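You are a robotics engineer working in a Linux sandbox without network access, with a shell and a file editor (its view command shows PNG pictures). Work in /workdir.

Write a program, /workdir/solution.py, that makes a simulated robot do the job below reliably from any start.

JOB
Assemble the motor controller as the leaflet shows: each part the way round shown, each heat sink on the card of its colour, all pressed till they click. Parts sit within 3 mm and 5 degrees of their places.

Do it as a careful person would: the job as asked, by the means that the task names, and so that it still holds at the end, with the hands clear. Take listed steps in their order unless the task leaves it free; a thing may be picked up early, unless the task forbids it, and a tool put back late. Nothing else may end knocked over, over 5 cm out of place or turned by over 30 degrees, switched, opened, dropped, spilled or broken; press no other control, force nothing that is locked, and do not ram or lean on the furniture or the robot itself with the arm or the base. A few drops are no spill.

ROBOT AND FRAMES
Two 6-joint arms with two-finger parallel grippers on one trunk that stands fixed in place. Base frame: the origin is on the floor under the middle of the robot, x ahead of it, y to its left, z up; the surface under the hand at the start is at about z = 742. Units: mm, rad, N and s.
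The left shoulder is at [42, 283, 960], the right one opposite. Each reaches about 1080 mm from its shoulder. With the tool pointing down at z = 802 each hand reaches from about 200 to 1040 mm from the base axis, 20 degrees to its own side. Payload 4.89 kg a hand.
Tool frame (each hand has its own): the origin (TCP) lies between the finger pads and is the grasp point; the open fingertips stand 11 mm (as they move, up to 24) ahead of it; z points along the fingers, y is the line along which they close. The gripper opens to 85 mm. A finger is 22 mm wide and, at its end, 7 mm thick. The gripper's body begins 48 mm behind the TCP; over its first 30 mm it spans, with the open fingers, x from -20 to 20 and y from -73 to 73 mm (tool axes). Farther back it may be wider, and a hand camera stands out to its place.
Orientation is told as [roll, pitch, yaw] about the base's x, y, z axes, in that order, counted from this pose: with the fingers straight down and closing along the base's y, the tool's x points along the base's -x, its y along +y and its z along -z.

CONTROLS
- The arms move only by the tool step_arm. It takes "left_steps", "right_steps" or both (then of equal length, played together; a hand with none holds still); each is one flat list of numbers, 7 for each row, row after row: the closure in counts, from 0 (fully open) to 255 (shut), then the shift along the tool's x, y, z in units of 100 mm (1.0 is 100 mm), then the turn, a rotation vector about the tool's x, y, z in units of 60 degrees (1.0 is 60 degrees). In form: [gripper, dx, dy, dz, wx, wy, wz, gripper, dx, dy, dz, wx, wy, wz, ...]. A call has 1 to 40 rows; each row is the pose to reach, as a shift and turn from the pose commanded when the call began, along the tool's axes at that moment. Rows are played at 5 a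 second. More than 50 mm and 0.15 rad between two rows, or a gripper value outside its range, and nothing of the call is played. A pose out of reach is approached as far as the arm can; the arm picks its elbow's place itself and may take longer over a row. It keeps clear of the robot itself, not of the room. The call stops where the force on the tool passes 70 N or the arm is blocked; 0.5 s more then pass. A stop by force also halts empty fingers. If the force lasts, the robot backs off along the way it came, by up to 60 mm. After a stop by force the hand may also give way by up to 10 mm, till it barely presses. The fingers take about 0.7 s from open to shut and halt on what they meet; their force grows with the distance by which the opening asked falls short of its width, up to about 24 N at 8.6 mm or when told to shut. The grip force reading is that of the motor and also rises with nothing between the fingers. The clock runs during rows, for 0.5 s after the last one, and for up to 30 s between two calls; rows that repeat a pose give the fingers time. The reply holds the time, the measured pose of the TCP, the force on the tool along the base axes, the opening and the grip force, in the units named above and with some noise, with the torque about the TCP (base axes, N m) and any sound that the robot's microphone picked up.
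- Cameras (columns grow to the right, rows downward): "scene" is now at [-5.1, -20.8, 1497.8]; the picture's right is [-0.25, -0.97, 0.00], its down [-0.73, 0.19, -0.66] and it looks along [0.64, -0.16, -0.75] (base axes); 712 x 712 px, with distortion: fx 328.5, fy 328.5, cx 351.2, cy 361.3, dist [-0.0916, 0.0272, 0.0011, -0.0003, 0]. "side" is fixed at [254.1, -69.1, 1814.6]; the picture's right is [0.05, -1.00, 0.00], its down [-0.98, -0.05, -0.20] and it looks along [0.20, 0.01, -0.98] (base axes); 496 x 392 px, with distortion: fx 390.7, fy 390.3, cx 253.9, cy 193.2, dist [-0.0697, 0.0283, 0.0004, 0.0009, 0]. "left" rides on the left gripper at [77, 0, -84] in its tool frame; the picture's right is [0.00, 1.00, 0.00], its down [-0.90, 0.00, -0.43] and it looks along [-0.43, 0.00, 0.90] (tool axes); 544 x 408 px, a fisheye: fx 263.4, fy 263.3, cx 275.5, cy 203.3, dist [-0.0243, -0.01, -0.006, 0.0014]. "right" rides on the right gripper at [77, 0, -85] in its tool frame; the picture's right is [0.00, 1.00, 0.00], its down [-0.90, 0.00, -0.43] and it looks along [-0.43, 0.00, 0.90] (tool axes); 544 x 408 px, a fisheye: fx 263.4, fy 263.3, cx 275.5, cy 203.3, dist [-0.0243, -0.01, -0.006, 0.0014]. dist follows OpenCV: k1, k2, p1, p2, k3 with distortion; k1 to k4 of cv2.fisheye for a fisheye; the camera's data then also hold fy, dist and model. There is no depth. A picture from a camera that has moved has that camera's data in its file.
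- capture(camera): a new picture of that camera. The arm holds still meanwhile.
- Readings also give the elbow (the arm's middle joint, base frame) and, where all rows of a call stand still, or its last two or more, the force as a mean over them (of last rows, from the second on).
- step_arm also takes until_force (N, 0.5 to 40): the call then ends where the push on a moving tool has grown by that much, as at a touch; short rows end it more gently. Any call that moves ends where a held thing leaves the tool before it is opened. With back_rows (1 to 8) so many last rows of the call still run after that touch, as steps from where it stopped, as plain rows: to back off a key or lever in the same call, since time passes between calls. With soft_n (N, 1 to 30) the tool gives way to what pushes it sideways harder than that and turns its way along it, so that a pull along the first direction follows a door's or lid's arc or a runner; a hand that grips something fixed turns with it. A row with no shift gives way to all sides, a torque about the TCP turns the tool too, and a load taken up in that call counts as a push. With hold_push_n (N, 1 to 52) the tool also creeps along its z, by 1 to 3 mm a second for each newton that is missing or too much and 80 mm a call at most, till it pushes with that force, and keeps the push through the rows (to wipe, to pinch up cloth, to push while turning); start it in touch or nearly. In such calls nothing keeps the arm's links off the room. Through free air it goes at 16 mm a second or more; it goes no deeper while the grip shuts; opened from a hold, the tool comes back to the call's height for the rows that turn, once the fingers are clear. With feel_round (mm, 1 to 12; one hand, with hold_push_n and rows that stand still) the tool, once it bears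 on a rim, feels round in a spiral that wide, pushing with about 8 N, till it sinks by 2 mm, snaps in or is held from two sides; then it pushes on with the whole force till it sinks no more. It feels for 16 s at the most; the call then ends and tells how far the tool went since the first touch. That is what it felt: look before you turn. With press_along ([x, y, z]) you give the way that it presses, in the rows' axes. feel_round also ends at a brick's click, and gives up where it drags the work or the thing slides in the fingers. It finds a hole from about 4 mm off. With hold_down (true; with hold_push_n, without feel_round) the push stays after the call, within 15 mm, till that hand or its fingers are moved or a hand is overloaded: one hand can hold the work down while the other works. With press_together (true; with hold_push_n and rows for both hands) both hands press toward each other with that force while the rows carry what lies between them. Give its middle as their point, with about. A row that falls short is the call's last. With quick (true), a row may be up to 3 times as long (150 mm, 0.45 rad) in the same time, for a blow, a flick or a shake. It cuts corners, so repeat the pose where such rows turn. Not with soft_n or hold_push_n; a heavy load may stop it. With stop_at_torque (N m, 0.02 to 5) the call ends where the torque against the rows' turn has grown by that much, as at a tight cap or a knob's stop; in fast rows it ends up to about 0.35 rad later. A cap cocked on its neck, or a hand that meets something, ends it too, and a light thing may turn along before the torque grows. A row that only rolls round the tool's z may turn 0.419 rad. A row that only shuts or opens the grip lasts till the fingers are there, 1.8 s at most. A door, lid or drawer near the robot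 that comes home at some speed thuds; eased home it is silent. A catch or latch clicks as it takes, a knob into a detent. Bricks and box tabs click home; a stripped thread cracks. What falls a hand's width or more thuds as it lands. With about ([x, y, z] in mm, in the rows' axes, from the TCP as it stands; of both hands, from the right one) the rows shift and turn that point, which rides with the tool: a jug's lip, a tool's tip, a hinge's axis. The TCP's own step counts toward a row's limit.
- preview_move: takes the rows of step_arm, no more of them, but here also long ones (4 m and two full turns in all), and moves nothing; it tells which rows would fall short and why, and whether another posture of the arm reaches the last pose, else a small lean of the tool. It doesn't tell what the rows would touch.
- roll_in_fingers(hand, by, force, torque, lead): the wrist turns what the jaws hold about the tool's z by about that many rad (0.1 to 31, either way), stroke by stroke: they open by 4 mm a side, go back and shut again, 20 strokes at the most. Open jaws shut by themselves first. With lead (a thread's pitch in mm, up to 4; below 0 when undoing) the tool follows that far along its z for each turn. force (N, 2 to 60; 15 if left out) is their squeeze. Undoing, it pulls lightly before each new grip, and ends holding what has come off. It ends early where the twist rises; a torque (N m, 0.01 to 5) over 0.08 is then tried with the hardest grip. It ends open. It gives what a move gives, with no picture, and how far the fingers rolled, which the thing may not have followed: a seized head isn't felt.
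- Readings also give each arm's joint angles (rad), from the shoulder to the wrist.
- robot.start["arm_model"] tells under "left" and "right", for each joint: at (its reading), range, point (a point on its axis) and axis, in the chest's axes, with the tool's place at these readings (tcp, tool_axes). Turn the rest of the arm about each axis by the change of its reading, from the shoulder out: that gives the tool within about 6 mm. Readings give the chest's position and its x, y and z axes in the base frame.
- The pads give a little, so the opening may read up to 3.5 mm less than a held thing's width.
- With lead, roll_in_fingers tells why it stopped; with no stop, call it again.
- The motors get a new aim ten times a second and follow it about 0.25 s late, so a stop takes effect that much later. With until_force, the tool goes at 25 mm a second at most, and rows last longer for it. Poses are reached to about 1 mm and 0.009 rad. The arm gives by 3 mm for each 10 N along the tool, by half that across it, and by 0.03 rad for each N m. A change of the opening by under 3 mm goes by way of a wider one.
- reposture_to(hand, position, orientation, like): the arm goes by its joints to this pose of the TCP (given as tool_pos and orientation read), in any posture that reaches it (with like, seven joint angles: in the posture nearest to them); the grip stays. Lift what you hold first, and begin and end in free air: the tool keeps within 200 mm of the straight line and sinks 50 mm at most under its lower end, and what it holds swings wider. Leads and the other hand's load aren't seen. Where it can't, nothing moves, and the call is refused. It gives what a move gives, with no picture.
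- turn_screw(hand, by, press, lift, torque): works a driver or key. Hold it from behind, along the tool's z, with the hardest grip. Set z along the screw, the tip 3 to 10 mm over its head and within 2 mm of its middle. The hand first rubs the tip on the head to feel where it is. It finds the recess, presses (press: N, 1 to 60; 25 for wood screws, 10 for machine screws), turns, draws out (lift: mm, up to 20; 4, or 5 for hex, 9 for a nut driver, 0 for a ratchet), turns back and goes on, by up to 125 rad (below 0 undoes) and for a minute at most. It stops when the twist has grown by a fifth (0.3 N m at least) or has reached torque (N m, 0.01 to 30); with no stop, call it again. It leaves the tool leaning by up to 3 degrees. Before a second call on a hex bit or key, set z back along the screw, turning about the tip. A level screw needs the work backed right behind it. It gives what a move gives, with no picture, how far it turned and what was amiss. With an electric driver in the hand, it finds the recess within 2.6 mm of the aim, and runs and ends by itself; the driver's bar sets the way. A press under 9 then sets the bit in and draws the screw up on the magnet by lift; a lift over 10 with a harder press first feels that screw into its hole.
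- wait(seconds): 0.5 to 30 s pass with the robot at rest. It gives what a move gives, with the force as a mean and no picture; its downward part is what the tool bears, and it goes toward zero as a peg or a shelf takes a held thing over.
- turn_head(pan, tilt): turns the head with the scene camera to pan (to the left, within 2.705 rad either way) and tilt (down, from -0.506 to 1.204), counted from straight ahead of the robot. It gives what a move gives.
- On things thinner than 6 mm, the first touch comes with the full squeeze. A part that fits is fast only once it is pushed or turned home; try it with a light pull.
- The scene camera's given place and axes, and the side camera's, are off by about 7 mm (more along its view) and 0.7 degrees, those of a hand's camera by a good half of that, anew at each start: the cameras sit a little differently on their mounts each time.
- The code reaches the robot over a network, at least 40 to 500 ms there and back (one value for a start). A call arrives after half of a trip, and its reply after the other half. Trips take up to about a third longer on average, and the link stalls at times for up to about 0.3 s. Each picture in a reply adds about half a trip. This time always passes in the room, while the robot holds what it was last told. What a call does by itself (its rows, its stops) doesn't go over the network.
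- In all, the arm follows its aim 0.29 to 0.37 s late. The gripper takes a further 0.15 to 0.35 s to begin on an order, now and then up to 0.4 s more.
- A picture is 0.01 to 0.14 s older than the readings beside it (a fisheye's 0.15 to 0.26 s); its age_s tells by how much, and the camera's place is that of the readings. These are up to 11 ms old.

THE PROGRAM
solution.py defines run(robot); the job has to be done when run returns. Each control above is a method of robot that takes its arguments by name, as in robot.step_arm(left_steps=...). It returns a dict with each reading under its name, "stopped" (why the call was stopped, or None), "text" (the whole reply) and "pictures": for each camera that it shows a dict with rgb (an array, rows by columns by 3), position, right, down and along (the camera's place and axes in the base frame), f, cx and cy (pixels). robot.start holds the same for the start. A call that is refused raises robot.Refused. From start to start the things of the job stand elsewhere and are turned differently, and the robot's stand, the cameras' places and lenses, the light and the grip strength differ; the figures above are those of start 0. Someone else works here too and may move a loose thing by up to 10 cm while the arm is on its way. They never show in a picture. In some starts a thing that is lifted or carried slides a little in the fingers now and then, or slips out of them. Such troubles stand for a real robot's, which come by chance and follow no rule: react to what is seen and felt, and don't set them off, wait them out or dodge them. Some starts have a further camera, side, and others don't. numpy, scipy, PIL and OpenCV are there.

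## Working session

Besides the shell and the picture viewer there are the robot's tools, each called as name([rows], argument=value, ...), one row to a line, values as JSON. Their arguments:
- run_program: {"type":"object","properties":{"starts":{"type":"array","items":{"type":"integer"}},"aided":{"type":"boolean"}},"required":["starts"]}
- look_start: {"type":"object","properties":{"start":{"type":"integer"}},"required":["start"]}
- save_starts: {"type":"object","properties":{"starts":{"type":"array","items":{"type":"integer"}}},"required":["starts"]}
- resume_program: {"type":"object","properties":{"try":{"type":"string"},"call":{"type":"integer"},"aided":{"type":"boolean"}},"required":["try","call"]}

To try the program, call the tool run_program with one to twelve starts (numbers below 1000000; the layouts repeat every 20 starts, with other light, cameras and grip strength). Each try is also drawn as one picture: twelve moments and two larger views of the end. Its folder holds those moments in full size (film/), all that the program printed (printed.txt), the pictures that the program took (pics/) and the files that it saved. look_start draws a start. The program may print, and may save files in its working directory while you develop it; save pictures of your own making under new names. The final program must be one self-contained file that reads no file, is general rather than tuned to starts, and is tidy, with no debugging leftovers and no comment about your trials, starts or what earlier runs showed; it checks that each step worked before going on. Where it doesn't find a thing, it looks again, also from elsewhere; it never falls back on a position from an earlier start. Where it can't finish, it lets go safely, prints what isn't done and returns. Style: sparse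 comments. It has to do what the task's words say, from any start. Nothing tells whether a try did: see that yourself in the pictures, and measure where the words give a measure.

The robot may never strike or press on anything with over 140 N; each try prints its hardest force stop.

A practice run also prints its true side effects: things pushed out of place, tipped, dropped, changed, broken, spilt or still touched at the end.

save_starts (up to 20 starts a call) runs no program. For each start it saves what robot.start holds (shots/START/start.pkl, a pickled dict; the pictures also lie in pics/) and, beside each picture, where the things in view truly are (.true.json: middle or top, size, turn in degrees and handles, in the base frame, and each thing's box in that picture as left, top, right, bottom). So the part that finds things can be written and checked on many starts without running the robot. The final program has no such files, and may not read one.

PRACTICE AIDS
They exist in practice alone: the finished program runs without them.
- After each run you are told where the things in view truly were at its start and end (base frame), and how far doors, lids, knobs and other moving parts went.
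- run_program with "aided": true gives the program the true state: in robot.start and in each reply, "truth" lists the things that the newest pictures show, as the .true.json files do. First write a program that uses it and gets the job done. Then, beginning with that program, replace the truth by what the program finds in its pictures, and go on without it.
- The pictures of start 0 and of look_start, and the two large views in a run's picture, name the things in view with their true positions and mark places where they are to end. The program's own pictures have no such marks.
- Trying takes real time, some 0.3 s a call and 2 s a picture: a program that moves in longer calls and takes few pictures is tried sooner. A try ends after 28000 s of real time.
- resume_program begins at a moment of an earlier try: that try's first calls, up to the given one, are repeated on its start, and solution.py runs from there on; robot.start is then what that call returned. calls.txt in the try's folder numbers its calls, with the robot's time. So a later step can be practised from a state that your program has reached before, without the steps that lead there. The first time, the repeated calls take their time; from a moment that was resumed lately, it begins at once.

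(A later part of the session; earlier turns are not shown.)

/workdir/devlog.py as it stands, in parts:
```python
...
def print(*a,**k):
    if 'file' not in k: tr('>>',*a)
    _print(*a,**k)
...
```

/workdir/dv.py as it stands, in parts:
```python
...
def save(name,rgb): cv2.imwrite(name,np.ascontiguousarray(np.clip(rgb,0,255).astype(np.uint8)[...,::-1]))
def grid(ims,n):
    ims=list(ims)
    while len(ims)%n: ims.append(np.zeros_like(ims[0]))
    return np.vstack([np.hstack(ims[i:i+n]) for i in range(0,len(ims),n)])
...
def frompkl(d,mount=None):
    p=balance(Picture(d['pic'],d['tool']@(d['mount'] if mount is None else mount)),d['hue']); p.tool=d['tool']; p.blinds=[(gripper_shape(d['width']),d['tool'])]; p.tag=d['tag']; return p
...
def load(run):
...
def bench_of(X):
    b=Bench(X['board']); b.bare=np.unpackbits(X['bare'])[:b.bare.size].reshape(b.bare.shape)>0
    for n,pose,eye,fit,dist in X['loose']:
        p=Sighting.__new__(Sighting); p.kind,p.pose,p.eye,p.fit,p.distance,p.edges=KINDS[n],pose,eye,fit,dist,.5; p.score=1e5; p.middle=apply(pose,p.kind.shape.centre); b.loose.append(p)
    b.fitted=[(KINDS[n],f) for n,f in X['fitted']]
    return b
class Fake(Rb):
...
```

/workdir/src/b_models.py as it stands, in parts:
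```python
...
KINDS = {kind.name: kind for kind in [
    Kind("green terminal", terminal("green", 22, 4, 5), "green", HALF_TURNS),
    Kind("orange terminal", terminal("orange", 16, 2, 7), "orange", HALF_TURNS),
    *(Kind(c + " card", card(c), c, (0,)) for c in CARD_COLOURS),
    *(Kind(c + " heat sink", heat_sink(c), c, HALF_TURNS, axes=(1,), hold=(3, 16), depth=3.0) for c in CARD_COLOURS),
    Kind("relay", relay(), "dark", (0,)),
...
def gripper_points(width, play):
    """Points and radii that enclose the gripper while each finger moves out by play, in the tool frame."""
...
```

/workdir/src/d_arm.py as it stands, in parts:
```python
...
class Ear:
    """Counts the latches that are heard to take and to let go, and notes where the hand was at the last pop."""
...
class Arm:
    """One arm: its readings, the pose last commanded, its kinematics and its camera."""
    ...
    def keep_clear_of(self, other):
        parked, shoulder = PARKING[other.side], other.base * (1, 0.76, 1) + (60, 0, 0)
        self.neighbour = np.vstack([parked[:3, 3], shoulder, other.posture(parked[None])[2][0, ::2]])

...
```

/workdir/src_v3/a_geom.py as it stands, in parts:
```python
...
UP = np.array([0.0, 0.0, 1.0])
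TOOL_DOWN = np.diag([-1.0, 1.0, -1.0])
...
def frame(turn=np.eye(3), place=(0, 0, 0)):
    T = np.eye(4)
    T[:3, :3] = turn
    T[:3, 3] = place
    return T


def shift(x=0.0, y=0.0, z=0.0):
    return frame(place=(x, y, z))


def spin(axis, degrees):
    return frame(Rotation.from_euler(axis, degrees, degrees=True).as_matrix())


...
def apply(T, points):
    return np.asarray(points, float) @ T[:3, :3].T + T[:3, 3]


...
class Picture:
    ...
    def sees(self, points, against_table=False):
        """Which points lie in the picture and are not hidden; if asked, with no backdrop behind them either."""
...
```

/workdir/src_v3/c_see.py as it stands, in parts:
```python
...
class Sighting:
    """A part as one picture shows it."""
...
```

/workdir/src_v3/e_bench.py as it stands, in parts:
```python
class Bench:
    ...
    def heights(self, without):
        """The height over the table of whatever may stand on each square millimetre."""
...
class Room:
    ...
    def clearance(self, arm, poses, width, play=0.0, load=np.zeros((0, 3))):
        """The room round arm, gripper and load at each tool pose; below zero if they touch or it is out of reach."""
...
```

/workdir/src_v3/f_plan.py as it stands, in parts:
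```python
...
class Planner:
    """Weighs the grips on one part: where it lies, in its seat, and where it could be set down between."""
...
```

```bash
cd /workdir && cat src/e_bench.py src/e_stray.py src/f_plan.py
```

```text
class Bench:
    """What is known of the table: the board, the parts and where it is bare."""

    def __init__(self, board):
        self.board, self.loose, self.fitted, self.upset, self.failed_picks = board, [], [], set(), []
        self.corner = np.round(board[:2, 3]) - (460, 520)
        self.cells = level_grid(self.corner + 0.5, self.corner + (960, 1200), 0, 2.0)
        self.bare = np.zeros(self.cells.shape[:2], bool)
        self.searched = np.zeros_like(self.bare)

    @property
    def table(self):
        return self.board[2, 3] - BOARD_HEIGHT

    def around(self, point, radius):
        return np.linalg.norm(self.cells[..., :2] - point[:2], axis=2) < radius

    def assembly(self, near=np.zeros(3), radius=np.inf):
        """The board with what is fitted to it, as far as it lies near a point of its frame."""
        pieces = BOARD.pieces[1:] + [(np.add(p[0], foot), *p[1:]) for kind, foot in self.fitted for p in kind.shape.pieces]
        return Shape(BOARD.pieces[:1] + [p for p in pieces if np.linalg.norm(np.subtract(p[0], near)[:2]) < radius], 2.0)

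    def things(self, without=None):
        return [(BOARD, self.board), (BASE, self.board), *((kind.shape, self.board @ shift(*foot)) for kind, foot in self.fitted),
                *((part.kind.shape, part.pose) for part in self.loose if part is not without)]

    def needs(self, kind):
        return sum(name == kind.name for name, _ in STEPS) - sum(other is kind for other, _ in self.fitted)

    def on_plate(self, points, margin):
        return (np.abs(apply(inv(self.board), points)[..., :2]) < BASE.high[:2] + margin).all(-1)

    def mark_bare(self, picture):
        """Note where a picture shows the bare table; gives the cells that it shows at all."""
        picture.backdrops = [(BASE, self.board)] + [(kind.block, self.board @ shift(*foot)) for kind, foot in self.fitted]
        floor = self.cells + self.table * UP
        sight = floor - picture.eye
        seen = np.linalg.norm(sight[..., :2], axis=2) < 1.8 * -sight[..., 2]
        seen[seen] = picture.sees(floor[seen], True)
        bare = seen & (family(picture.sample(picture.project(floor))) == 0)
        self.bare |= cv2.morphologyEx(np.uint8(bare), cv2.MORPH_OPEN, np.ones((3, 3), np.uint8)) > 0
        return seen

    def take_in(self, picture, focus=None):
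        """Learn from a picture which parts lie on the table; near focus, look afresh."""
        seen, floor = self.mark_bare(picture), self.cells + self.table * UP
        self.searched |= cv2.erode(np.uint8(self.shows_well(picture, floor, False)), np.ones((17, 17), np.uint8)) > 0

        def in_focus(point):
            return focus is not None and np.linalg.norm((point - focus)[:2]) < 40

        before, self.loose, rivals, found, tried = [old for old in self.loose if self.needs(old.kind)], [], [], [], []
        for old in before:
            if in_focus(old.middle):
                rivals.append(old.followed(picture))
            elif not self.shows_well(picture, old.middle + 0.7 * (old.kind.block.corners - old.kind.shape.centre)).all():
                self.loose.append(old)
            elif (new := old.seen_again(picture, 1)).fit > 0 and (new.distance > 0.8 * old.distance or new.fit > 0.7):
                (self.loose if old.fit > 0.72 else rivals).append(old)
        for near, kinds, alone in spot_blobs(picture, floor + 10 * UP):
            if any(np.linalg.norm((old.middle - near)[:2]) < 0.8 * old.kind.shape.radius for old in self.loose):
                continue
            for kind in filter(self.needs, kinds):
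                repeat = any(other is kind and np.linalg.norm(near - place) < 6 for other, place in tried)
                if not repeat and (alone or in_focus(near) or kind in self.upset):
                    tried.append((kind, near))
                    rests = kind.rests if kind in self.upset else kind.rests[:1]
                    found += [try_rest(picture, kind, rest, near, self.table) for rest in rests]
        found = [s.sharpened(picture) if s.distance < 240 else s for s in found
                 if s.fit > (0.25 if in_focus(s.middle) else 0.5) and s.share > 0.75]
        for new in sorted(found + rivals, key=lambda s: -s.score * (0.5 + s.edges) * (1 if s.lies_as_usual else 0.93)):
            corners = apply(new.pose, new.kind.shape.corners)
            leans = self.on_plate(corners[corners[:, 2] < self.table + 5.5], -2).any()
            if new.fit > 0.5 and not leans and not any(new.overlaps(old) for old in self.loose):
                self.loose.append(new)
        for old in before:
            if old.fit > 0.65 and not any(old.overlaps(new) for new in self.loose):
                self.searched &= ~self.around(old.middle, 130) | seen

    @staticmethod
    def shows_well(picture, points, against_table=True):
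        sight = points - picture.eye
        good = (np.linalg.norm(sight[..., :2], axis=-1) < 1.1 * -sight[..., 2]) & (np.linalg.norm(sight, axis=-1) < 380)
        good[good] = picture.sees(points[good], against_table)
        return good

    def take_away(self, part):
        self.loose = [other for other in self.loose if other is not part]
        self.bare |= self.around(part.middle, part.kind.shape.radius + 4)

    def heights(self, without):
        """The height over the table of whatever may stand on each square millimetre."""
        def fill(image, points, value, rim=0):
            hull = cv2.convexHull(np.int32((points[:, 1::-1] - self.corner[::-1]) * 16))
            cv2.fillConvexPoly(image, hull, float(value), shift=4)
            if rim:
                cv2.polylines(image, [hull], True, float(value), 2 * rim, shift=4)

        free = cv2.resize(np.uint8(self.bare), None, fx=2, fy=2, interpolation=cv2.INTER_NEAREST)
        fill(free, apply(self.board, BASE.corners), 1, 12)
        for part in [part for part in self.loose if part.fit > 0.6] + [without] * bool(without):
            corners = apply(part.pose, part.kind.shape.corners)
            sight = corners - part.eye
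            fill(free, np.vstack([corners, part.eye + sight * (self.table - part.eye[2]) / sight[:, 2:]]), 1, 5)
        free = cv2.morphologyEx(free, cv2.MORPH_CLOSE, np.ones((7, 7), np.uint8))
        _, labels, stats, _ = cv2.connectedComponentsWithStats(cv2.morphologyEx(free, cv2.MORPH_OPEN, np.ones((9, 9), np.uint8)))
        free = labels == 1 + stats[1:, cv2.CC_STAT_AREA].argmax()

        # What is not known to be bare may rise away from the robot as the leaflet does; walls stand round the table.
        index = np.arange(len(free))[:, None]
        last_free = np.maximum.accumulate(np.where(free, index, -1), 0)
        next_free = np.minimum.accumulate(np.where(free, index, 2000)[::-1], 0)[::-1]
        heights = np.minimum(5 + 1.75 * (index - last_free), (next_free - last_free) ** 2 / 70).clip(30, 330)
        heights = np.float32(15 * np.ceil(heights / 15))
        heights[free | (last_free < 0)] = 0
        back, side = np.flatnonzero(free.sum(1) > 25)[-1], np.flatnonzero(free.sum(0) > 25)[0]
        heights[:, :side + 12] = np.minimum(heights[:, :side + 12], 45)
        heights[back + 12:], heights[:, :max(side - 26, 0)] = 2000, 2000

        blocks = [block for shape, pose in self.things(without) for block in apply(pose, shape.corners).reshape(-1, 8, 3)]
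        known = np.zeros_like(heights)
        for block in sorted(blocks, key=lambda b: b[:, 2].max()):
            fill(known, block, np.ceil(block[:, 2].max() - self.table - 0.4))
        return np.maximum(heights, known)


class Room:
    """For any point over the table, its level distance to the nearest thing that reaches as high."""

    def __init__(self, bench, without=None):
        heights = bench.heights(without)
        self.corner, self.table, self.levels = bench.corner, bench.table, np.unique(heights)
        self.gaps = np.stack([cv2.convertScaleAbs(cv2.distanceTransform(np.uint8(heights < level), cv2.DIST_L2, 5), alpha=2)
                              for level in self.levels])

    def gap(self, points, radii=0):
        level = np.searchsorted(self.levels[:-1], points[..., 2] - radii - self.table - 0.5)
        cell = np.clip(points[..., :2] - self.corner + 0.5, 0, np.array(self.gaps.shape[1:]) - 1).astype(int)
        return self.gaps[level, cell[..., 0], cell[..., 1]] / 2 - 0.5 - radii

    def clearance(self, arm, poses, width, play=0.0, load=np.zeros((0, 3))):
        """The room round arm, gripper and load at each tool pose; below zero if they touch or it is out of reach."""
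        reach, _, links = arm.posture(poses)
        room = np.minimum(self.gap(links, arm.girth).min(1), reach)
        points, radii = gripper_points(width, play)
        points, radii = np.float32(np.vstack([points, load])), np.float32(np.append(radii, np.zeros(len(load))))
        for some in (np.s_[::16], np.s_[:]):
            for ok in np.array_split(np.flatnonzero(room > 0), 1 + len(poses) // 1000):
                turn, place = np.float32(poses[ok, :3, :3]), np.float32(poses[ok, None, :3, 3])
                room[ok] = np.minimum(room[ok], self.gap(points[some] @ turn.mT + place, radii[some]).min(1))
        return room


def colour_cost(rgb, colour, light, glare, mean=None):
    """How unlikely each colour is for a paint, given the mean and spread of the light on it and of the glare."""
    mean = light[0] * colour + glare[0] if mean is None else mean
    spread = light[1] ** 2 * np.outer(colour, colour) + glare[1] ** 2 + 36 * np.eye(3)
    off = np.float32(rgb - mean)
    return 3 * np.log1p((off @ np.float32(np.linalg.inv(spread)) * off).sum(-1) / 3) + 0.5 * np.linalg.slogdet(spread)[1]


def paint_cost(rgb, paint, facing_up):
    colour = COLOURS[paint]
    if not facing_up:
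        return colour_cost(rgb, colour, (0.45, 0.18), (5, 16))
    return colour_cost(rgb, colour, *((0.8, 0.25), (25, 40)) if np.ptp(colour) > 20 else ((1, 0.3), (12, 30)))


def surface_cost(rgb, paint, there, cost, span):
    """The same for a wide surface, whose colour is taken from the likely pixels round about."""
    weight = np.float32(there / (1 + (cost - cost.min()) ** 2 / 4) + 1e-6)
    mean, total = (cv2.blur(image, (span, span)) for image in (rgb * weight[..., None], weight))
    return colour_cost(rgb, COLOURS[paint], (0, 0.17), (0, 12), mean / total[..., None])


class Evidence:
    """For each ray of a picture, how much better a kind's paints explain it than what is known to be there."""

    def __init__(self, picture, bench, kind, middle, radius, cell):
        self.eye, self.cell, self.kind, picture.backdrops = picture.eye, cell, kind, []
        self.grid = level_grid(middle[:2] - radius, middle[:2] + radius, middle[2], cell)
        rgb, rays = picture.sample(picture.project(self.grid)), (self.grid - self.eye).reshape(-1, 3)
        depth, look = np.full(len(rays), np.inf), np.ones(len(rays), int)
        for shape, pose in bench.things():
            back = inv(pose)
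            if shape.radius + 1.5 * radius > np.linalg.norm(apply(pose, shape.centre) - middle):
                far, piece, axis = shape.cast(apply(back, self.eye), rays @ back[:3, :3].T)
                look = np.where(far < depth, 2 * shape.paint[piece] + (np.abs(pose[2, axis]) > 0.5), look)
                depth = np.minimum(depth, far)
        look = look.reshape(rgb.shape[:2])
        self.seen, known = picture.sees(self.grid), colour_cost(rgb, COLOURS[PAINT["pink"]], (0.85, 0.2), (5, 12))
        for value in np.unique(look):
            cost, there = paint_cost(rgb, value // 2, value % 2), (look == value) & self.seen
            if value in (2 * PAINT["table"] + 1, 2 * PAINT["board"] + 1):
                cost = surface_cost(rgb, value // 2, there, cost, int(50 / cell))
                cost = np.minimum(surface_cost(rgb, value // 2, there, cost, int(50 / cell)), cost + 1.5)
            near = cv2.dilate(np.uint8(there), np.ones((3, 3), np.uint8), iterations=int(1.5 / cell + 0.5)) > 0
            known[near] = np.minimum(known, cost + 0.5 * ~there)[near]
        self.gains = np.zeros((len(PAINTS), 2, *look.shape), np.float32)
        for paint in np.unique(kind.shape.paint):
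            for up in (0, 1):
                self.gains[paint, up] = np.where(self.seen, np.tanh((known - paint_cost(rgb, paint, up) - 0.7) / 2), 0)

    def cells(self, sight):
        corner = self.grid[0, 0] - self.eye
        cells = (sight[..., :2] * (corner[2] / sight[..., 2:]) - corner[:2]) / self.cell + 0.5
        return tuple(np.moveaxis(cells.clip(0, np.array(self.seen.shape) - 1).astype(int), -1, 0))

    def weigh(self, turns, middles):
        """For each way the part might lie, the evidence summed over the area that it would cover."""
        points, normals, paints = self.kind.skin
        sight = np.float32(points @ turns.mT + (middles - self.eye)[:, None])
        normals = np.float32(normals @ turns.mT)
        area = np.maximum(-(normals * unit(middles - self.eye)[:, None]).sum(2), 0)
        gains = self.gains[(paints, (normals[..., 2] > 0.5) * 1, *self.cells(sight))]
        return np.stack([(area * gains).sum(1), area.sum(1)])

    def heat(self, points):
        """How strongly something of the kind's size and colours shows at each point."""
        paints = self.kind.skin[2]
        gain = self.gains[np.bincount(paints, minlength=len(PAINTS)) > 0.2 * len(paints)].max((0, 1)).clip(0)
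        return cv2.GaussianBlur(gain, (0, 0), 0.3 * self.kind.shape.radius / self.cell)[self.cells(points - self.eye)]


class Stray:
    """A part that lies anyhow, on the board or leaning on something; fit is the share of it that the views bear out."""

    def __init__(self, views, near):
        self.kind, self.eye = views[0].kind, views[0].eye
        self.pose, self.fit = fit_anyhow(views, near)
        self.middle = apply(self.pose, self.kind.shape.centre)


def fit_anyhow(views, near):
    rng = np.random.default_rng(0)

    def weigh(turns, middles):
        return sum(view.weigh(turns, middles) for view in views)

    def scatter(turns, middles, count, size):
        turn = Rotation.from_rotvec(rng.normal(0, 0.1 * size, (count * len(turns), 3))).as_matrix()
        return turn @ np.tile(turns, (count, 1, 1)), np.tile(middles, (count, 1)) + rng.normal(0, size, (len(turn), 3))

    turns = Rotation.random(200, rng).as_matrix()
    middles = near + rng.normal(0, 4, (len(turns), 3))
    scores = weigh(turns, middles)[0]
    for size in np.geomspace(3.5, 0.3, 24):
        new = scatter(turns, middles, 1200 // len(turns), size)
        turns, middles, scores = (np.concatenate([a, b]).reshape(-1, len(scores), *a.shape[1:])
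                                  for a, b in zip((turns, middles, scores), (*new, weigh(*new)[0])))
        keep = np.argsort(-scores.max(0))[:int(0.85 * scores.shape[1]) + 1]
        best = scores.argmax(0)[keep], keep
        turns, middles, scores = turns[best], middles[best], scores[best]
    score, area = weigh(turns[:1], middles[:1])[:, 0]
    return frame(turns[0], middles[0]) @ shift(*-views[0].kind.shape.centre), score / area


PLAY = 1.8
CLOSINGS = spin("z", 90), np.eye(4), spin("x", 90)


def raised(poses, by):
    return shift(0, 0, by) @ poses


class Grips:
    """The ways to hold a part across one of its axes: their width, tool poses in its frame and their merit.

    With a tilt the grip is a rough one, round the whole part, which turns by `square` as the pads shut on it.
    """

    def __init__(self, kind, axis, tilt=None):
        self.rough, fine = tilt is not None, kind.rests[0][2, 2] < 0.9
        low, high = (kind.shape.low, kind.shape.high) if self.rough else (kind.hold_low, kind.hold_high)
        centred, askew = shift(*(low + high) / 2) @ CLOSINGS[axis], spin("xz", tilt or (0, 0))
        half = np.abs((high - low) / 2 @ centred[:3, :3])
        self.width = 2 * half @ np.abs(askew[:3, 1]) + 2 * self.rough
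        self.square = centred @ inv(askew) @ inv(centred)
        tip = fingertip(self.width)
        across = (-0.2, 0, 0.2) if kind.round else np.linspace(-1, 1, 15)
        faces = half * [[(a, side, b) for a in across for b in np.linspace(-1, 1, 9)] for side in ((-1, 1) if self.rough else (0,))]
        leans = np.arange(-180, 180, 15 if any(tilt or ()) else 5 if fine else 7.5)
        turns = [spin("z", flip) @ spin("y", lean) @ frame(TOOL_DOWN) for flip in (0, 180) for lean in leans]
        offsets = (0,) if kind.round else range(-12, 13, 3) if self.rough else range(-10, 11) if fine else range(-6, 7, 3)
        poses = np.array(turns)[:, None] @ np.array([shift(x, 0, depth - tip) for x in offsets for depth in range(-3, 13)])
        cover, merit = np.zeros((2, *poses.shape[:2]))
        for i, some in enumerate(poses):
            local = (faces[:, None] @ askew[:3, :3] - some[:, None, :3, 3]) @ some[:, :3, :3]
            beyond = np.stack([np.abs(local[..., 0]) - 6, local[..., 2] - tip + 5])
            inside = 5 - np.linalg.norm(beyond.clip(0), axis=0) - beyond.max(0).clip(None, 0)
            touch, local = np.clip(inside / 1.5 if fine else (inside - 1.2) / 3.3, 0, 1).min(0), local.mean(0)
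            cover[i] = touch.mean(1)
            merit[i] = -np.abs(touch @ faces[0, :, 0]) / (touch.sum(1) + 1e-6) / 12
            merit[i] -= 0.01 * np.abs(local[..., 0].mean(1)) + 0.005 * (tip - local[..., 2].mean(1))
        merit += np.sqrt(cover / cover.max())
        keep = merit > (0.2 if fine else 0.1 if self.rough else 0.4)
        self.poses = centred @ askew @ poses[keep]
        self.merit = merit[keep] - 0.6 * (self.width > 44.5) - angle(askew) / 60 - 0.4 * (axis not in kind.axes)


grips_on = functools.lru_cache(40)(Grips)


class Plan:
    """One arm takes a part with the tool at pick and brings the part to goal: its seat if direct, else the table."""

    def __init__(self, score, arm, grips, pick, goal, direct):
        self.score, self.arm, self.grips, self.pick, self.goal, self.direct = score, arm, grips, pick, goal, direct
        self.width = grips.width

    @property
    def looks(self):
        """Tool poses near the pick from which the camera sees the part."""
        return raised(self.pick, 25) @ shift(0, 0, -50), raised(self.pick, 50) @ shift(0, 0, -10)


class Rake(Plan):
    """One arm sets its fingertips down behind a part, with the tool at pick, and draws them to goal."""

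    def __init__(self, score, arm, pick, goal, width):
        self.score, self.arm, self.pick, self.goal, self.width, self.direct = score, arm, pick, goal, width, False


class Planner:
    """Weighs the grips on one part: where it lies, in its seat, and where it could be set down between."""

    def __init__(self, bench, part, arms):
        self.bench, self.part, self.kind, self.arms = bench, part, part.kind, arms
        self.room = Room(bench, part)
        self.ways = [(arm, grips_on(self.kind, axis)) for arm in arms for axis in self.kind.axes]

    def ease(self, arm, poses, width, so_far, seated=False):
        """How easy each tool pose is; minus infinity if it will not do."""
        lean = np.degrees(np.arccos(np.clip(-poses[:, 2, 2], -1, 1)))
        score = np.full(len(poses), -np.inf)
        ok = np.flatnonzero((lean < (48 if seated else 72)) & np.isfinite(so_far))
        room = self.room.clearance(arm, raised(poses[ok], 0.5 * seated), width, PLAY)
        ok, room = ok[room >= 1], room[room >= 1]
        spare = self.room.clearance(arm, raised(poses[ok], -2), width, PLAY) >= 1
        score[ok] = 0.1 * np.minimum(room, 4) + 0.2 * spare - (1.2 if seated else 0.5) * (lean[ok] / 60) ** 2 - lean[ok] / 300
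        return score

    def taking(self, arm, grips, pose, wanted):
        """For each grip its best tool pose on a part that lies at pose, and the score of that."""
        picks = np.array([pose @ spin("z", turn) @ grips.poses for turn in (self.kind.turns if self.kind.round else (0,))])
        scores = np.array([self.ease(arm, poses, grips.width, wanted) for poses in picks])
        scores -= self.bother(arm, picks)
        best = scores.argmax(0), np.arange(len(grips.poses))
        return picks[best], scores[best] + grips.merit

    def bother(self, arm, picks):
        """What it costs to bring an arm to tool poses; most of all where a like pose has failed."""
        cost = 0.15 * arm.parked + 0.25 * (arm is not self.arms[0]) + 0.2 * (not arm.calibrated)
        cost -= 0.03 * picks[..., :3, 0] @ arm.aim[:3, 0]
        for failed in self.bench.failed_picks:
            alike = (picks[..., :3, :3] * failed[:3, :3]).sum((-2, -1)) > 2.85
            cost += 0.6 * (alike & (np.linalg.norm(picks[..., :3, 3] - failed[:3, 3], axis=-1) < 15))
        return cost

    def direct(self, pose, seats, seatings):
        plans = []
        for (arm, grips), seating in zip(self.ways, seatings):
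            picks, scores = self.taking(arm, grips, pose, seating.max(0))
            scores = scores + seating + 0.02 * np.array([((seat @ grips.poses) * picks)[:, :3, 0].sum(1) for seat in seats])
            seat, i = np.unravel_index(scores.argmax(), scores.shape)
            goal = seats[seat] @ grips.poses[i] @ inv(picks[i]) @ pose
            plans.append(Plan(scores[seat, i], arm, grips, picks[i], goal, True))
        return max(plans, key=lambda plan: plan.score)

    def clear_spots(self, count):
        """Open places on the table within reach of both arms."""
        cells = self.bench.cells[::5, ::5] + (self.bench.table + 2) * UP
        inland = 2 * cv2.distanceTransform(np.uint8(self.bench.bare), cv2.DIST_L2, 3)[::5, ::5]
        worth = np.minimum(self.room.gap(cells), 80) - 0.1 * np.linalg.norm(cells[..., :2] - (500, -50), axis=2)
        worth[inland < self.kind.shape.radius + 20] = -np.inf
        for _ in range(count):
            spot = cells.reshape(-1, 3)[worth.argmax()]
            worth[np.linalg.norm(cells - spot, axis=2) < 90] = -np.inf
            yield shift(spot[0], spot[1], self.bench.table)

    def by_table(self, ways, goals):
        """The best way to set the part down at one of the goals, each with its worth; or None."""
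        takings = [(arm, grips, *self.taking(arm, grips, self.part.pose, grips.merit)) for arm, grips in ways]
        takings = sorted(takings, key=lambda taking: -taking[3].max())[:4]
        best, enough = None, -np.inf
        for worth, goal in sorted(goals, key=lambda pair: -pair[0]):
            for arm, grips, picks, scores in takings if worth > enough else ():
                there = goal @ grips.square @ inv(self.part.pose) @ picks
                scores = scores + self.ease(arm, raised(there, 3 * grips.rough), grips.width, scores) + worth
                if scores.max() > (best.score if best else -np.inf):
                    best, enough = Plan(scores.max(), arm, grips, picks[scores.argmax()], goal, False), worth - 0.3
        return best

    def rough_ways(self, tilts):
        axes = (1, 2) if self.kind.round else (0, 1, 2)
        level = [axis for axis in axes if abs(self.part.pose[2, axis]) < 0.85 or self.kind.round and axis == 1]
        return [(arm, grips_on(self.kind, axis, tilt)) for arm in self.arms for axis in level for tilt in tilts]

    def rakes(self):
        """The ways to draw the part over the table toward an open place."""
        part, table = self.part, self.bench.table
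        corners = apply(part.pose, self.kind.shape.corners)
        toward = unit((next(self.clear_spots(1))[:3, 3] - part.middle) * (1, 1, 0))
        width = float(np.clip(self.kind.shape.radius - 9, 3, 12))
        points = gripper_points(width, 0)[0]
        for yaw in range(0, 360, 10) if corners[:, 2].min() < table + 4 else ():
            for pitch, sign in itertools.product(range(-40, 41, 10), (-1, 1)):
                way, hand = sign * spin("z", yaw)[:3, 0], tool((0, 0, 0), yaw, pitch)
                fingers = apply(hand, points)
                height = fingers[:, 2] - fingers[:, 2].min() + 1
                front = (fingers[height < corners[:, 2].max() - table + 1] @ way).max()
                place = part.middle + way * (((corners - part.middle) @ way).min() - 4 - front)
                pick = shift(place[0], place[1], table + 1 - fingers[:, 2].min()) @ hand
                steps = np.arange(0, 61, 10)[:, None] * way
                swept = corners[None] + steps[2:, None] + 2 * UP
                if way @ toward < 0 or self.room.gap(swept).min() < 2:
                    continue
                poses = np.array([shift(*step) @ pick for step in steps])
                for arm in self.arms:
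                    room = self.room.clearance(arm, poses, width).min()
                    if room >= 2:
                        score = 1.1 + 0.4 * way @ toward + 0.05 * min(room, 8) - (pitch / 60) ** 2 - self.bother(arm, pick)
                        yield Rake(score, arm, pick, poses[-1], width)

    def clear_away(self):
        """A rough grip from any side that brings the part to an open place, or else a rake; or None."""
        ways = self.rough_ways(list(itertools.product((0, -18, 18), repeat=2)))
        rests = [rest @ spin("z", turn) for rest in self.kind.rests for turn in self.kind.turns]
        rests = sorted(rests, key=lambda rest: -rest[2, :3] @ self.part.pose[2, :3])[:3]
        grip = self.by_table(ways, [(rest[2, :3] @ self.part.pose[2, :3], spot @ spin("z", yaw) @ rest)
                                    for spot in self.clear_spots(2) for yaw in range(0, 360, 45) for rest in rests])
        return max(filter(None, [grip, *self.rakes()]), key=lambda plan: plan.score, default=None)

    def choose(self, foot, reluctance):
        """The best plan to fit the part, or else to set it down so that it is easier to fit; or None."""
        seats = [self.bench.board @ shift(*foot) @ spin("z", turn) for turn in self.kind.turns]
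        seatings = [np.array([self.ease(arm, seat @ grips.poses, grips.width, grips.merit, True) for seat in seats])
                    for arm, grips in self.ways]
        plan, usual, now = self.direct(self.part.pose, seats, seatings), self.kind.rests[0], self.part.pose[2, 2]
        if plan.score >= (0.5 if usual[2, 2] < 0.9 else 1.5) - reluctance:
            return plan
        rests = [rest for rest in self.kind.rests if rest is usual or rest[2, 2] > now + 0.5]
        goals = [spot @ spin("z", yaw) @ rest for spot in self.clear_spots(3) for yaw in range(0, 360, 45) for rest in rests]
        goals = [(max(self.direct(goal, seats, seatings).score, goal[2, 2] - 4 if goal[2, 2] > now + 0.5 else -np.inf), goal)
                 for goal in goals]
        goals = [pair for pair in goals if pair[0] > plan.score + reluctance]
        better = self.by_table(self.ways, goals)
        if not better and now < 0.5 < usual[2, 2]:
            ways = self.rough_ways([(0, 0)])
            twins = [(worth, goal @ spin("z", turn)) for worth, goal in goals for turn in self.kind.turns]
            tipped = ((0.2 * worth + pose[2, 2], pose) for worth, goal in goals if goal[2, 2] > 0.99 for pose in self.kind.tipped(goal))
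            better = self.by_table(ways, twins) or self.by_table(ways, tipped)
        return better or (plan if np.isfinite(plan.score) else self.clear_away())
```

```bash
cd /workdir && cp -r src src_v4 && cat sub.py && cat dv.py && cat t35.py && python t35.py 2>&1 | tail -40
```

```text
def sub(path, *pairs):
    path='/workdir/'+path; s=open(path).read()
    for a,b in pairs:
        assert s.count(a)==1,(path,a,s.count(a))
        s=s.replace(a,b)
    open(path,'w').write(s)
import glob,pickle,sys,json,time
import numpy as np, cv2
np.set_printoptions(precision=2,suppress=True,linewidth=200)
for f in sorted(glob.glob('/workdir/src/[a-y]_*.py')): exec(compile(open(f).read(),f,'exec'))
def save(name,rgb): cv2.imwrite(name,np.ascontiguousarray(np.clip(rgb,0,255).astype(np.uint8)[...,::-1]))
def grid(ims,n):
    ims=list(ims)
    while len(ims)%n: ims.append(np.zeros_like(ims[0]))
    return np.vstack([np.hstack(ims[i:i+n]) for i in range(0,len(ims),n)])
def reading(r,h): return frame(Rotation.from_euler('xyz',r[h+'_orientation']).as_matrix()@TOOL_DOWN,r[h+'_tool_pos'])
MOUNT=frame(Rotation.from_matrix(np.array([[0,1,0],[-.9026,0,-.4305],[-.4305,0,.9026]]).T).as_matrix(),[77,0,-85])
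X0={'right':np.array([1.533,-3.507,5.814,-6.691e-3,-3.24e-3,-2.363e-3]),'left':np.array([-1.496,-0.52,1.836,3.219e-3,-0.553e-3,2.236e-3])}
def logpic(d,X=X0):
    h=d['hand']; return Picture(d['pic'],reading(d['last'],h)@MOUNT@twist(X[h]))
def overlay(pic,shape,pose,half=30,n=400,P=None,ground=None,up=None):
    P=apply(pose,shape.centre) if P is None else P
    d=unit(P-pic.eye); up=-pic.pose[:3,1]*-1 if up is None else up
    ex=unit(np.cross(d,up)); ey=np.cross(d,ex); s=2*half/n
    j,i=np.meshgrid(np.arange(n)-(n-1)/2,np.arange(n)-(n-1)/2)
    im=np.clip(pic.sample(pic.project(P+s*(j[...,None]*ex+i[...,None]*ey))),0,255).astype(np.uint8).copy()
    if shape is not None:
        q=apply(pose,shape.outline(pic,pose,ground)[0])-pic.eye
        q=q/(q@d)[:,None]*np.linalg.norm(P-pic.eye)
        for a,b in zip(q@ex/s+(n-1)/2,q@ey/s+(n-1)/2): cv2.circle(im,(int(a*16),int(b*16)),14,(255,0,255) if im[int(np.clip(b,0,n-1)),int(np.clip(a,0,n-1)),1]>120 else (255,255,0),-1,cv2.LINE_AA,4)
    return im
NM={'green terminal block':'green terminal','orange terminal block':'orange terminal','black relay':'relay','processor module':'processor'}
def nm(n): return NM.get(n,n.replace(' driver','').replace(' blade',''))
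def frompkl(d,mount=None):
    p=balance(Picture(d['pic'],d['tool']@(d['mount'] if mount is None else mount)),d['hue']); p.tool=d['tool']; p.blinds=[(gripper_shape(d['width']),d['tool'])]; p.tag=d['tag']; return p
import resource
def rss(): return resource.getrusage(resource.RUSAGE_SELF).ru_maxrss//1024
class Rb:
    def __init__(s,n): s.start=pickle.load(open(f'shots/{n%20}/start.pkl','rb'))
def load(run):
    LOG,X=pickle.load(open(f'runs/{run}/log.pkl','rb'))
    last={d['hand']:d['mount'] for d in LOG}
    for d in LOG: d['mount']=last[d['hand']]
    hs={}
    for d in LOG:
        if d['hand'] not in hs:
            H=[]
            for e in [e for e in LOG if e['hand']==d['hand'] and e['tag']!='insert'][:10]:
                p=Picture(e['pic'],e['tool']@e['mount']); p.blinds=[(gripper_shape(e['width']),e['tool']),(BASE,X['board'])]; H.append(table_hue(p))
            hs[d['hand']]=np.median(H,0)
        d['hue']=hs[d['hand']]
    return LOG,X
def bench_of(X):
    b=Bench(X['board']); b.bare=np.unpackbits(X['bare'])[:b.bare.size].reshape(b.bare.shape)>0
    for n,pose,eye,fit,dist in X['loose']:
        p=Sighting.__new__(Sighting); p.kind,p.pose,p.eye,p.fit,p.distance,p.edges=KINDS[n],pose,eye,fit,dist,.5; p.score=1e5; p.middle=apply(pose,p.kind.shape.centre); b.loose.append(p)
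    b.fitted=[(KINDS[n],f) for n,f in X['fitted']]
    return b
class Fake(Rb):
    class Refused(Exception): pass
    def __init__(s,n,verbose=True):
        Rb.__init__(s,n); s.rep={k:v for k,v in s.start.items() if k!='pictures'}; s.T={h:reading(s.start,h) for h in ('left','right')}; s.verbose=verbose
    def step_arm(s,**k):
        h='left' if 'left_steps' in k else 'right'; r=np.reshape(k[h+'_steps'],(-1,7))[-1]
        T=s.T[h]=s.T[h]@twist(np.r_[r[1:4]*100,r[4:]*np.radians(60)])
        s.rep[h+'_tool_pos']=T[:3,3]; s.rep[h+'_orientation']=Rotation.from_matrix(T[:3,:3]@TOOL_DOWN).as_euler('xyz'); s.rep[h+'_width']=85.1-r[0]/3
        if s.verbose: print(h,len(k[h+'_steps'])//7,T[:3,3],np.degrees(s.rep[h+'_orientation']),rss())
        return dict(s.rep)
    def capture(s,camera): raise SystemExit
    def put(s,arm,T): s.T[arm.side]=arm.aim=arm.pose=T
from dv import *
LOG,X=load('036_start103'); b=bench_of(X)
k=KINDS['green terminal']
p=Sighting.__new__(Sighting); p.kind=k; p.pose=shift(896.7,-381.2,b.table)@spin('z',24); p.eye=frompkl(LOG[95]).eye; p.fit=.69; p.middle=apply(p.pose,k.shape.centre); p.distance=230; p.edges=.8
b.loose=[q for q in b.loose if q.kind is not k]+[p]
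rb=Fake(103,False); ear=Ear(); R,L=Arm(rb,'right',ear),Arm(rb,'left',ear); R.keep_clear_of(L); L.keep_clear_of(R); R.calibrated=True
pl=Planner(b,p,[R,L]); room=pl.room
h=b.heights(p); c=(p.middle[:2]-b.corner).astype(int); print(h[c[0],c[1]-230:c[1]+30:5]); print(h[c[0]:c[0]+130:5,c[1]])
best=[]
for axis in (0,1):
  for tilt in [None]+list(itertools.product((0,-18,18),repeat=2)):
    g=grips_on(k,axis,tilt); poses=p.pose@g.poses
    lean=np.degrees(np.arccos(np.clip(-poses[:,2,2],-1,1))); poses=poses[lean<72]; lean=lean[lean<72]
    reach,_,links=R.posture(poses); lk=room.gap(links,R.girth).min(1)
    pts,rad=gripper_points(g.width,PLAY); G=room.gap(pts@poses[:,:3,:3].mT+poses[:,None,:3,3],rad); gr=G.min(1)
    m=np.min([reach,lk,gr],0); i=m.argmax()
    print(axis,tilt,'best %.1f reach %.0f links %.0f grip %.1f lean %.0f'%(m[i],reach[i],lk[i],gr[i],lean[i]),pts[G[i].argmin()],poses[i,:3,0],'| grip-only best %.1f'%gr.max(),'n',(gr>=1).sum())
for n,kind in KINDS.items():
    if 'purple' in n or 'blue' in n or 'yellow' in n: continue
    out=[]
    for r in kind.rests:
        cs=apply(r,kind.shape.corners); com=apply(r,kind.weight_centre); on=cs[cs[:,2]<0.25]
        m=cv2.pointPolygonTest(cv2.convexHull(np.float32(on[:,:2]-com[:2])),(0,0),True)
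        out.append('%s %.0f°'%(np.round(r[2,:3],2),np.degrees(np.arctan2(m,com[2]))))
    print(n,kind.weight_centre,*out,sep='\n    ')
    [ 0.   -0.98 -0.2 ] 8°
    [ 0.    0.07 -1.  ] 42°
red heat sink
    [0.   0.   7.65]
    [0. 0. 1.] 53°
    [1. 0. 0.] 27°
    [0. 1. 0.] 37°
    [-0.  0. -1.] 50°
relay
    [ 0.    0.   17.67]
    [0. 0. 1.] 16°
    [-1.  0.  0.] 36°
    [0. 1. 0.] 50°
    [ 0. -1.  0.] 50°
    [1. 0. 0.] 36°
    [ 0.    0.03 -1.  ] 23°
red fuse
    [ 0.   0.  12.5]
    [0.   1.   0.05] 70°
    [-1.    0.    0.02] 13°
    [-0.  0. -1.] 21°
display
    [ 0.   -1.64  8.8 ]
    [0. 0. 1.] 42°
    [0.   0.97 0.26] 14°
    [ 0.   -0.97  0.26] 14°
    [-0.  0. -1.] 71°
processor
    [-1.86  0.    8.44]
    [0. 0. 1.] 43°
    [0.   0.99 0.15] 9°
    [ 0.   -0.99  0.15] 9°
    [ 0. -1.  0.] 10°
    [0. 1. 0.] 10°
    [-0.07  0.   -1.  ] 36°
knob
    [0.   0.   7.99]
    [0. 0. 1.] 48°
    [0. 1. 0.] 42°
    [-0.  0. -1.] 48°
```

```bash
cd /workdir && python t35.py 2>&1 | head -48 | cut -c1-220; ls runs/036_start103 | head
```

```text
[2000. 2000. 2000. 2000.    0.    0.    0.    0.    0.    0.    0.    0.    0.    0.    0.    0.    0.    0.    0.    0.    0.    0.    0.    0.    0.    0.    0.    0.    0.    0.    0.    0.    0.
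    0.    0.    0.    0.    0.    0.    0.    0.    0.    0.    0.    0.    0.    0.    0.    0.    0.    0.  195.]
[   0.    0.    0.    0.    0.    0.    0.    0.    0.    0.    0.    0.    0.    0.    0.    0.    0.    0.    0.   30.   30. 2000. 2000. 2000. 2000. 2000.]
0 None best -8.5 reach 57 links -8 grip -8.5 lean 7 [ -46.    0. -105.] [ 0.4  -0.91 -0.13] | grip-only best 4.5 n 106
0 (0, 0) best -8.5 reach 57 links -8 grip -8.5 lean 7 [ -46.    0. -105.] [ 0.4  -0.91 -0.13] | grip-only best 6.5 n 160
0 (0, -18) best -22.5 reach 67 links -22 grip -8.5 lean 15 [-46.   0. -87.] [ 0.1  -0.96 -0.26] | grip-only best 10.5 n 142
0 (0, 18) best -10.5 reach 31 links -10 grip -8.5 lean 15 [ -43.23  -15.73 -105.  ] [ 0.65 -0.72 -0.26] | grip-only best -5.5 n 0
0 (-18, 0) best -8.5 reach 142 links -7 grip -8.5 lean 18 [ -43.23  -15.73 -105.  ] [ 0.41 -0.91  0.  ] | grip-only best 4.5 n 33
0 (-18, -18) best -19.5 reach 151 links -20 grip -8.5 lean 18 [ -46.    0. -105.] [ 0.1  -0.99 -0.  ] | grip-only best 6.5 n 20
0 (-18, 18) best -10.5 reach 86 links -10 grip -8.5 lean 18 [-43.23 -15.73 -87.  ] [ 0.67 -0.74  0.  ] | grip-only best 1.5 n 4
0 (18, 0) best -49.5 reach -29 links -50 grip -8.5 lean 23 [ -46.    0. -130.] [ 0.32 -0.91 -0.25] | grip-only best -7.5 n 0
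0 (18, -18) best -34.5 reach -13 links -34 grip -8.5 lean 18 [ -46.    0. -130.] [ 0.1  -0.99  0.  ] | grip-only best 3.5 n 41
0 (18, 18) best -52.5 reach -41 links -52 grip -11.5 lean 23 [ 80.   0. -90.] [ 0.59 -0.77 -0.25] | grip-only best -8.5 n 0
1 None best -8.5 reach 162 links -4 grip -8.5 lean 22 [ -35.24   29.57 -105.  ] [-0.84 -0.38 -0.38] | grip-only best -5.5 n 0
1 (0, 0) best -8.5 reach 158 links -7 grip -8.5 lean 22 [ -35.24   29.57 -105.  ] [-0.84 -0.38 -0.38] | grip-only best -5.5 n 0
1 (0, -18) best -5.5 reach 228 links 6 grip -5.5 lean 45 [-15.    29.78 -19.9 ] [-0.7  -0.07 -0.71] | grip-only best -5.5 n 0
1 (0, 18) best -8.5 reach 122 links -6 grip -8.5 lean 15 [-43.23  15.73 -87.  ] [-0.72 -0.65 -0.26] | grip-only best 2.5 n 5
1 (-18, 0) best -5.5 reach 230 links 6 grip -5.5 lean 48 [-15.    20.04 -19.88] [-0.56 -0.49 -0.67] | grip-only best -5.5 n 0
1 (-18, -18) best -8.5 reach 218 links -6 grip -8.5 lean 48 [-46.   0. -87.] [-0.68 -0.29 -0.67] | grip-only best -8.5 n 0
1 (-18, 18) best -8.5 reach 207 links 0 grip -8.5 lean 35 [-43.23  15.73 -87.  ] [-0.54 -0.69 -0.48] | grip-only best -3.5 n 0
1 (18, 0) best -30.5 reach 31 links -30 grip -6.5 lean 18 [-23.    39.84 -87.  ] [-0.91 -0.41  0.  ] | grip-only best 2.5 n 10
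1 (18, -18) best -32.5 reach 221 links -32 grip -25.5 lean 48 [ 80.   0. -90.] [-0.73  0.14 -0.67] | grip-only best -5.5 n 0
1 (18, 18) best -19.5 reach 13 links -20 grip -8.5 lean 18 [-43.23  15.73 -87.  ] [-0.74 -0.67 -0.  ] | grip-only best 0.5 n 0
green terminal
    [ 0.    0.   11.58]
    [0. 0. 1.] 21°
    [-1.  0.  0.] 18°
    [0. 1. 0.] 29°
    [ 0.   -0.02 -1.  ] 13°
orange terminal
    [ 0.    0.   11.65]
    [0. 0. 1.] 21°
    [-1.  0.  0.] 25°
    [0. 1. 0.] 29°
    [-0.03  0.   -1.  ] 14°
red card
    [0.24 1.58 9.05]
    [0. 0. 1.] 44°
    [0.   0.92 0.38] 2°
    [ 0.   -0.92  0.38] 6°
    [ 0.   -0.98 -0.2 ] 8°
    [ 0.    0.07 -1.  ] 42°
red heat sink
    [0.   0.   7.65]
    [0. 0. 1.] 53°
    [1. 0. 0.] 27°
    [0. 1. 0.] 37°
    [-0.  0. -1.] 50°
calls.txt
film
film.png
log.pkl
pics
printed.txt
solution.py
trace.txt
```

```bash
cd /workdir && cat > t40.py <<'EOF'
from dv import *
LOG,X=load('036_start103'); b=bench_of(X)
k=KINDS['green terminal']
p=Sighting.__new__(Sighting); p.kind=k; p.pose=shift(896.7,-381.2,b.table)@spin('z',24); p.eye=frompkl(LOG[95]).eye; p.fit=.69; p.middle=apply(p.pose,k.shape.centre); p.distance=230; p.edges=.8
b.loose=[q for q in b.loose if q.kind is not k]+[p]
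rb=Fake(103,False); ear=Ear(); R,L=Arm(rb,'right',ear),Arm(rb,'left',ear); R.keep_clear_of(L); L.keep_clear_of(R); R.calibrated=True
pl=Planner(b,p,[R,L]); room=pl.room
h=b.heights(p); c=(p.middle[:2]-b.corner).astype(int)
im=np.clip(h,0,255).astype(np.uint8); im=cv2.cvtColor(im,cv2.COLOR_GRAY2RGB); cv2.circle(im,(int(c[1]),int(c[0])),10,(0,255,0),-1)
save('o.png',cv2.resize(im[c[0]-250:c[0]+130,c[1]-250:c[1]+250][::-1,::-1],None,fx=1.6,fy=1.6))
corners=apply(p.pose,k.shape.corners); table=b.table
width=8; points=gripper_points(width,0)[0]
t=time.time()
hands=np.array([spin('z',yaw)@spin('y',pi)@spin('x',ro)@frame(TOOL_DOWN) for yaw in range(0,360,10) for pi in range(-50,51,10) for ro in range(-30,31,10)])
lab=[(yaw,pi,ro) for yaw in range(0,360,10) for pi in range(-50,51,10) for ro in range(-30,31,10)]
F=points@hands[:,:3,:3].mT
for wa in range(150,280,15):
    way=spin('z',wa)[:3,0]
    height=F[...,2]-F[...,2].min(1,keepdims=True)+1
    front=np.where(height<22,F@way,-1e9).max(1)
    side=np.cross(UP,way)
    tipc=F[:,points[:,2]>23].mean(1)
    place=p.middle+way*(((corners-p.middle)@way).min()-4-front)[:,None]-side*(tipc@side)[:,None]
    P=hands.copy(); P[:,:2,3]=place[:,:2]; P[:,2,3]=table+1-F[...,2].min(1)
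    r=np.min([room.clearance(R,shift(*(way*s))@P,width) for s in (0,20,40,60)],0)
    i=r.argmax(); print(wa,r[i],lab[i],(r>=2).sum())
print(time.time()-t)
EOF
python t40.py
```

```text
150 -5.5 (20, -40, -10) 0
165 -5.5 (130, 20, -30) 0
180 -6.5 (30, 0, 10) 0
195 -12.5 (0, -30, 10) 0
210 -19.5 (30, -20, 0) 0
225 -27.5 (10, -10, 10) 0
240 -21.5 (190, 50, 10) 0
255 -9.5 (190, 50, 10) 0
270 -4.5 (20, -50, -20) 0
1.336482048034668
```

View /workdir/o.png

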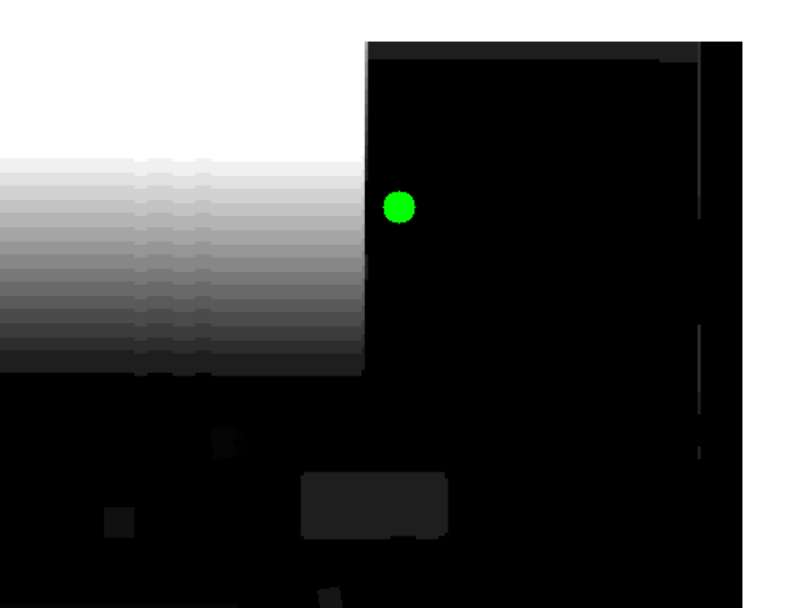

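```bash
cd /workdir && ls runs/036_start103/film | head -20; python - <<'EOF'
from dv import *
LOG,X=load('036_start103'); 
P=np.array([896.7,-381.2,750])
idx=[i for i,d in enumerate(LOG) if i>40 and frompkl(d).sees(P[None])[0] and np.linalg.norm(frompkl(d).eye-P)<330]
print(idx)
sel=idx[::max(1,len(idx)//4)][:4]
save('o.png',grid([frompkl(LOG[i]).rgb for i in sel],2))
for i in sel: print(i,frompkl(LOG[i]).eye)
EOF
```

```text
00_0s.png
01_71s.png
02_105s.png
03_147s.png
04_184s.png
05_267s.png
06_363s.png
07_514s.png
08_655s.png
09_926s.png
10_1095s.png
11_1263s.png
[85, 89, 94, 95, 96, 126]
85 [ 785.06 -447.33  981.65]
89 [ 862.49 -168.65  980.12]
94 [ 749.27 -369.27  982.06]
95 [ 865.95 -386.65  981.57]
```

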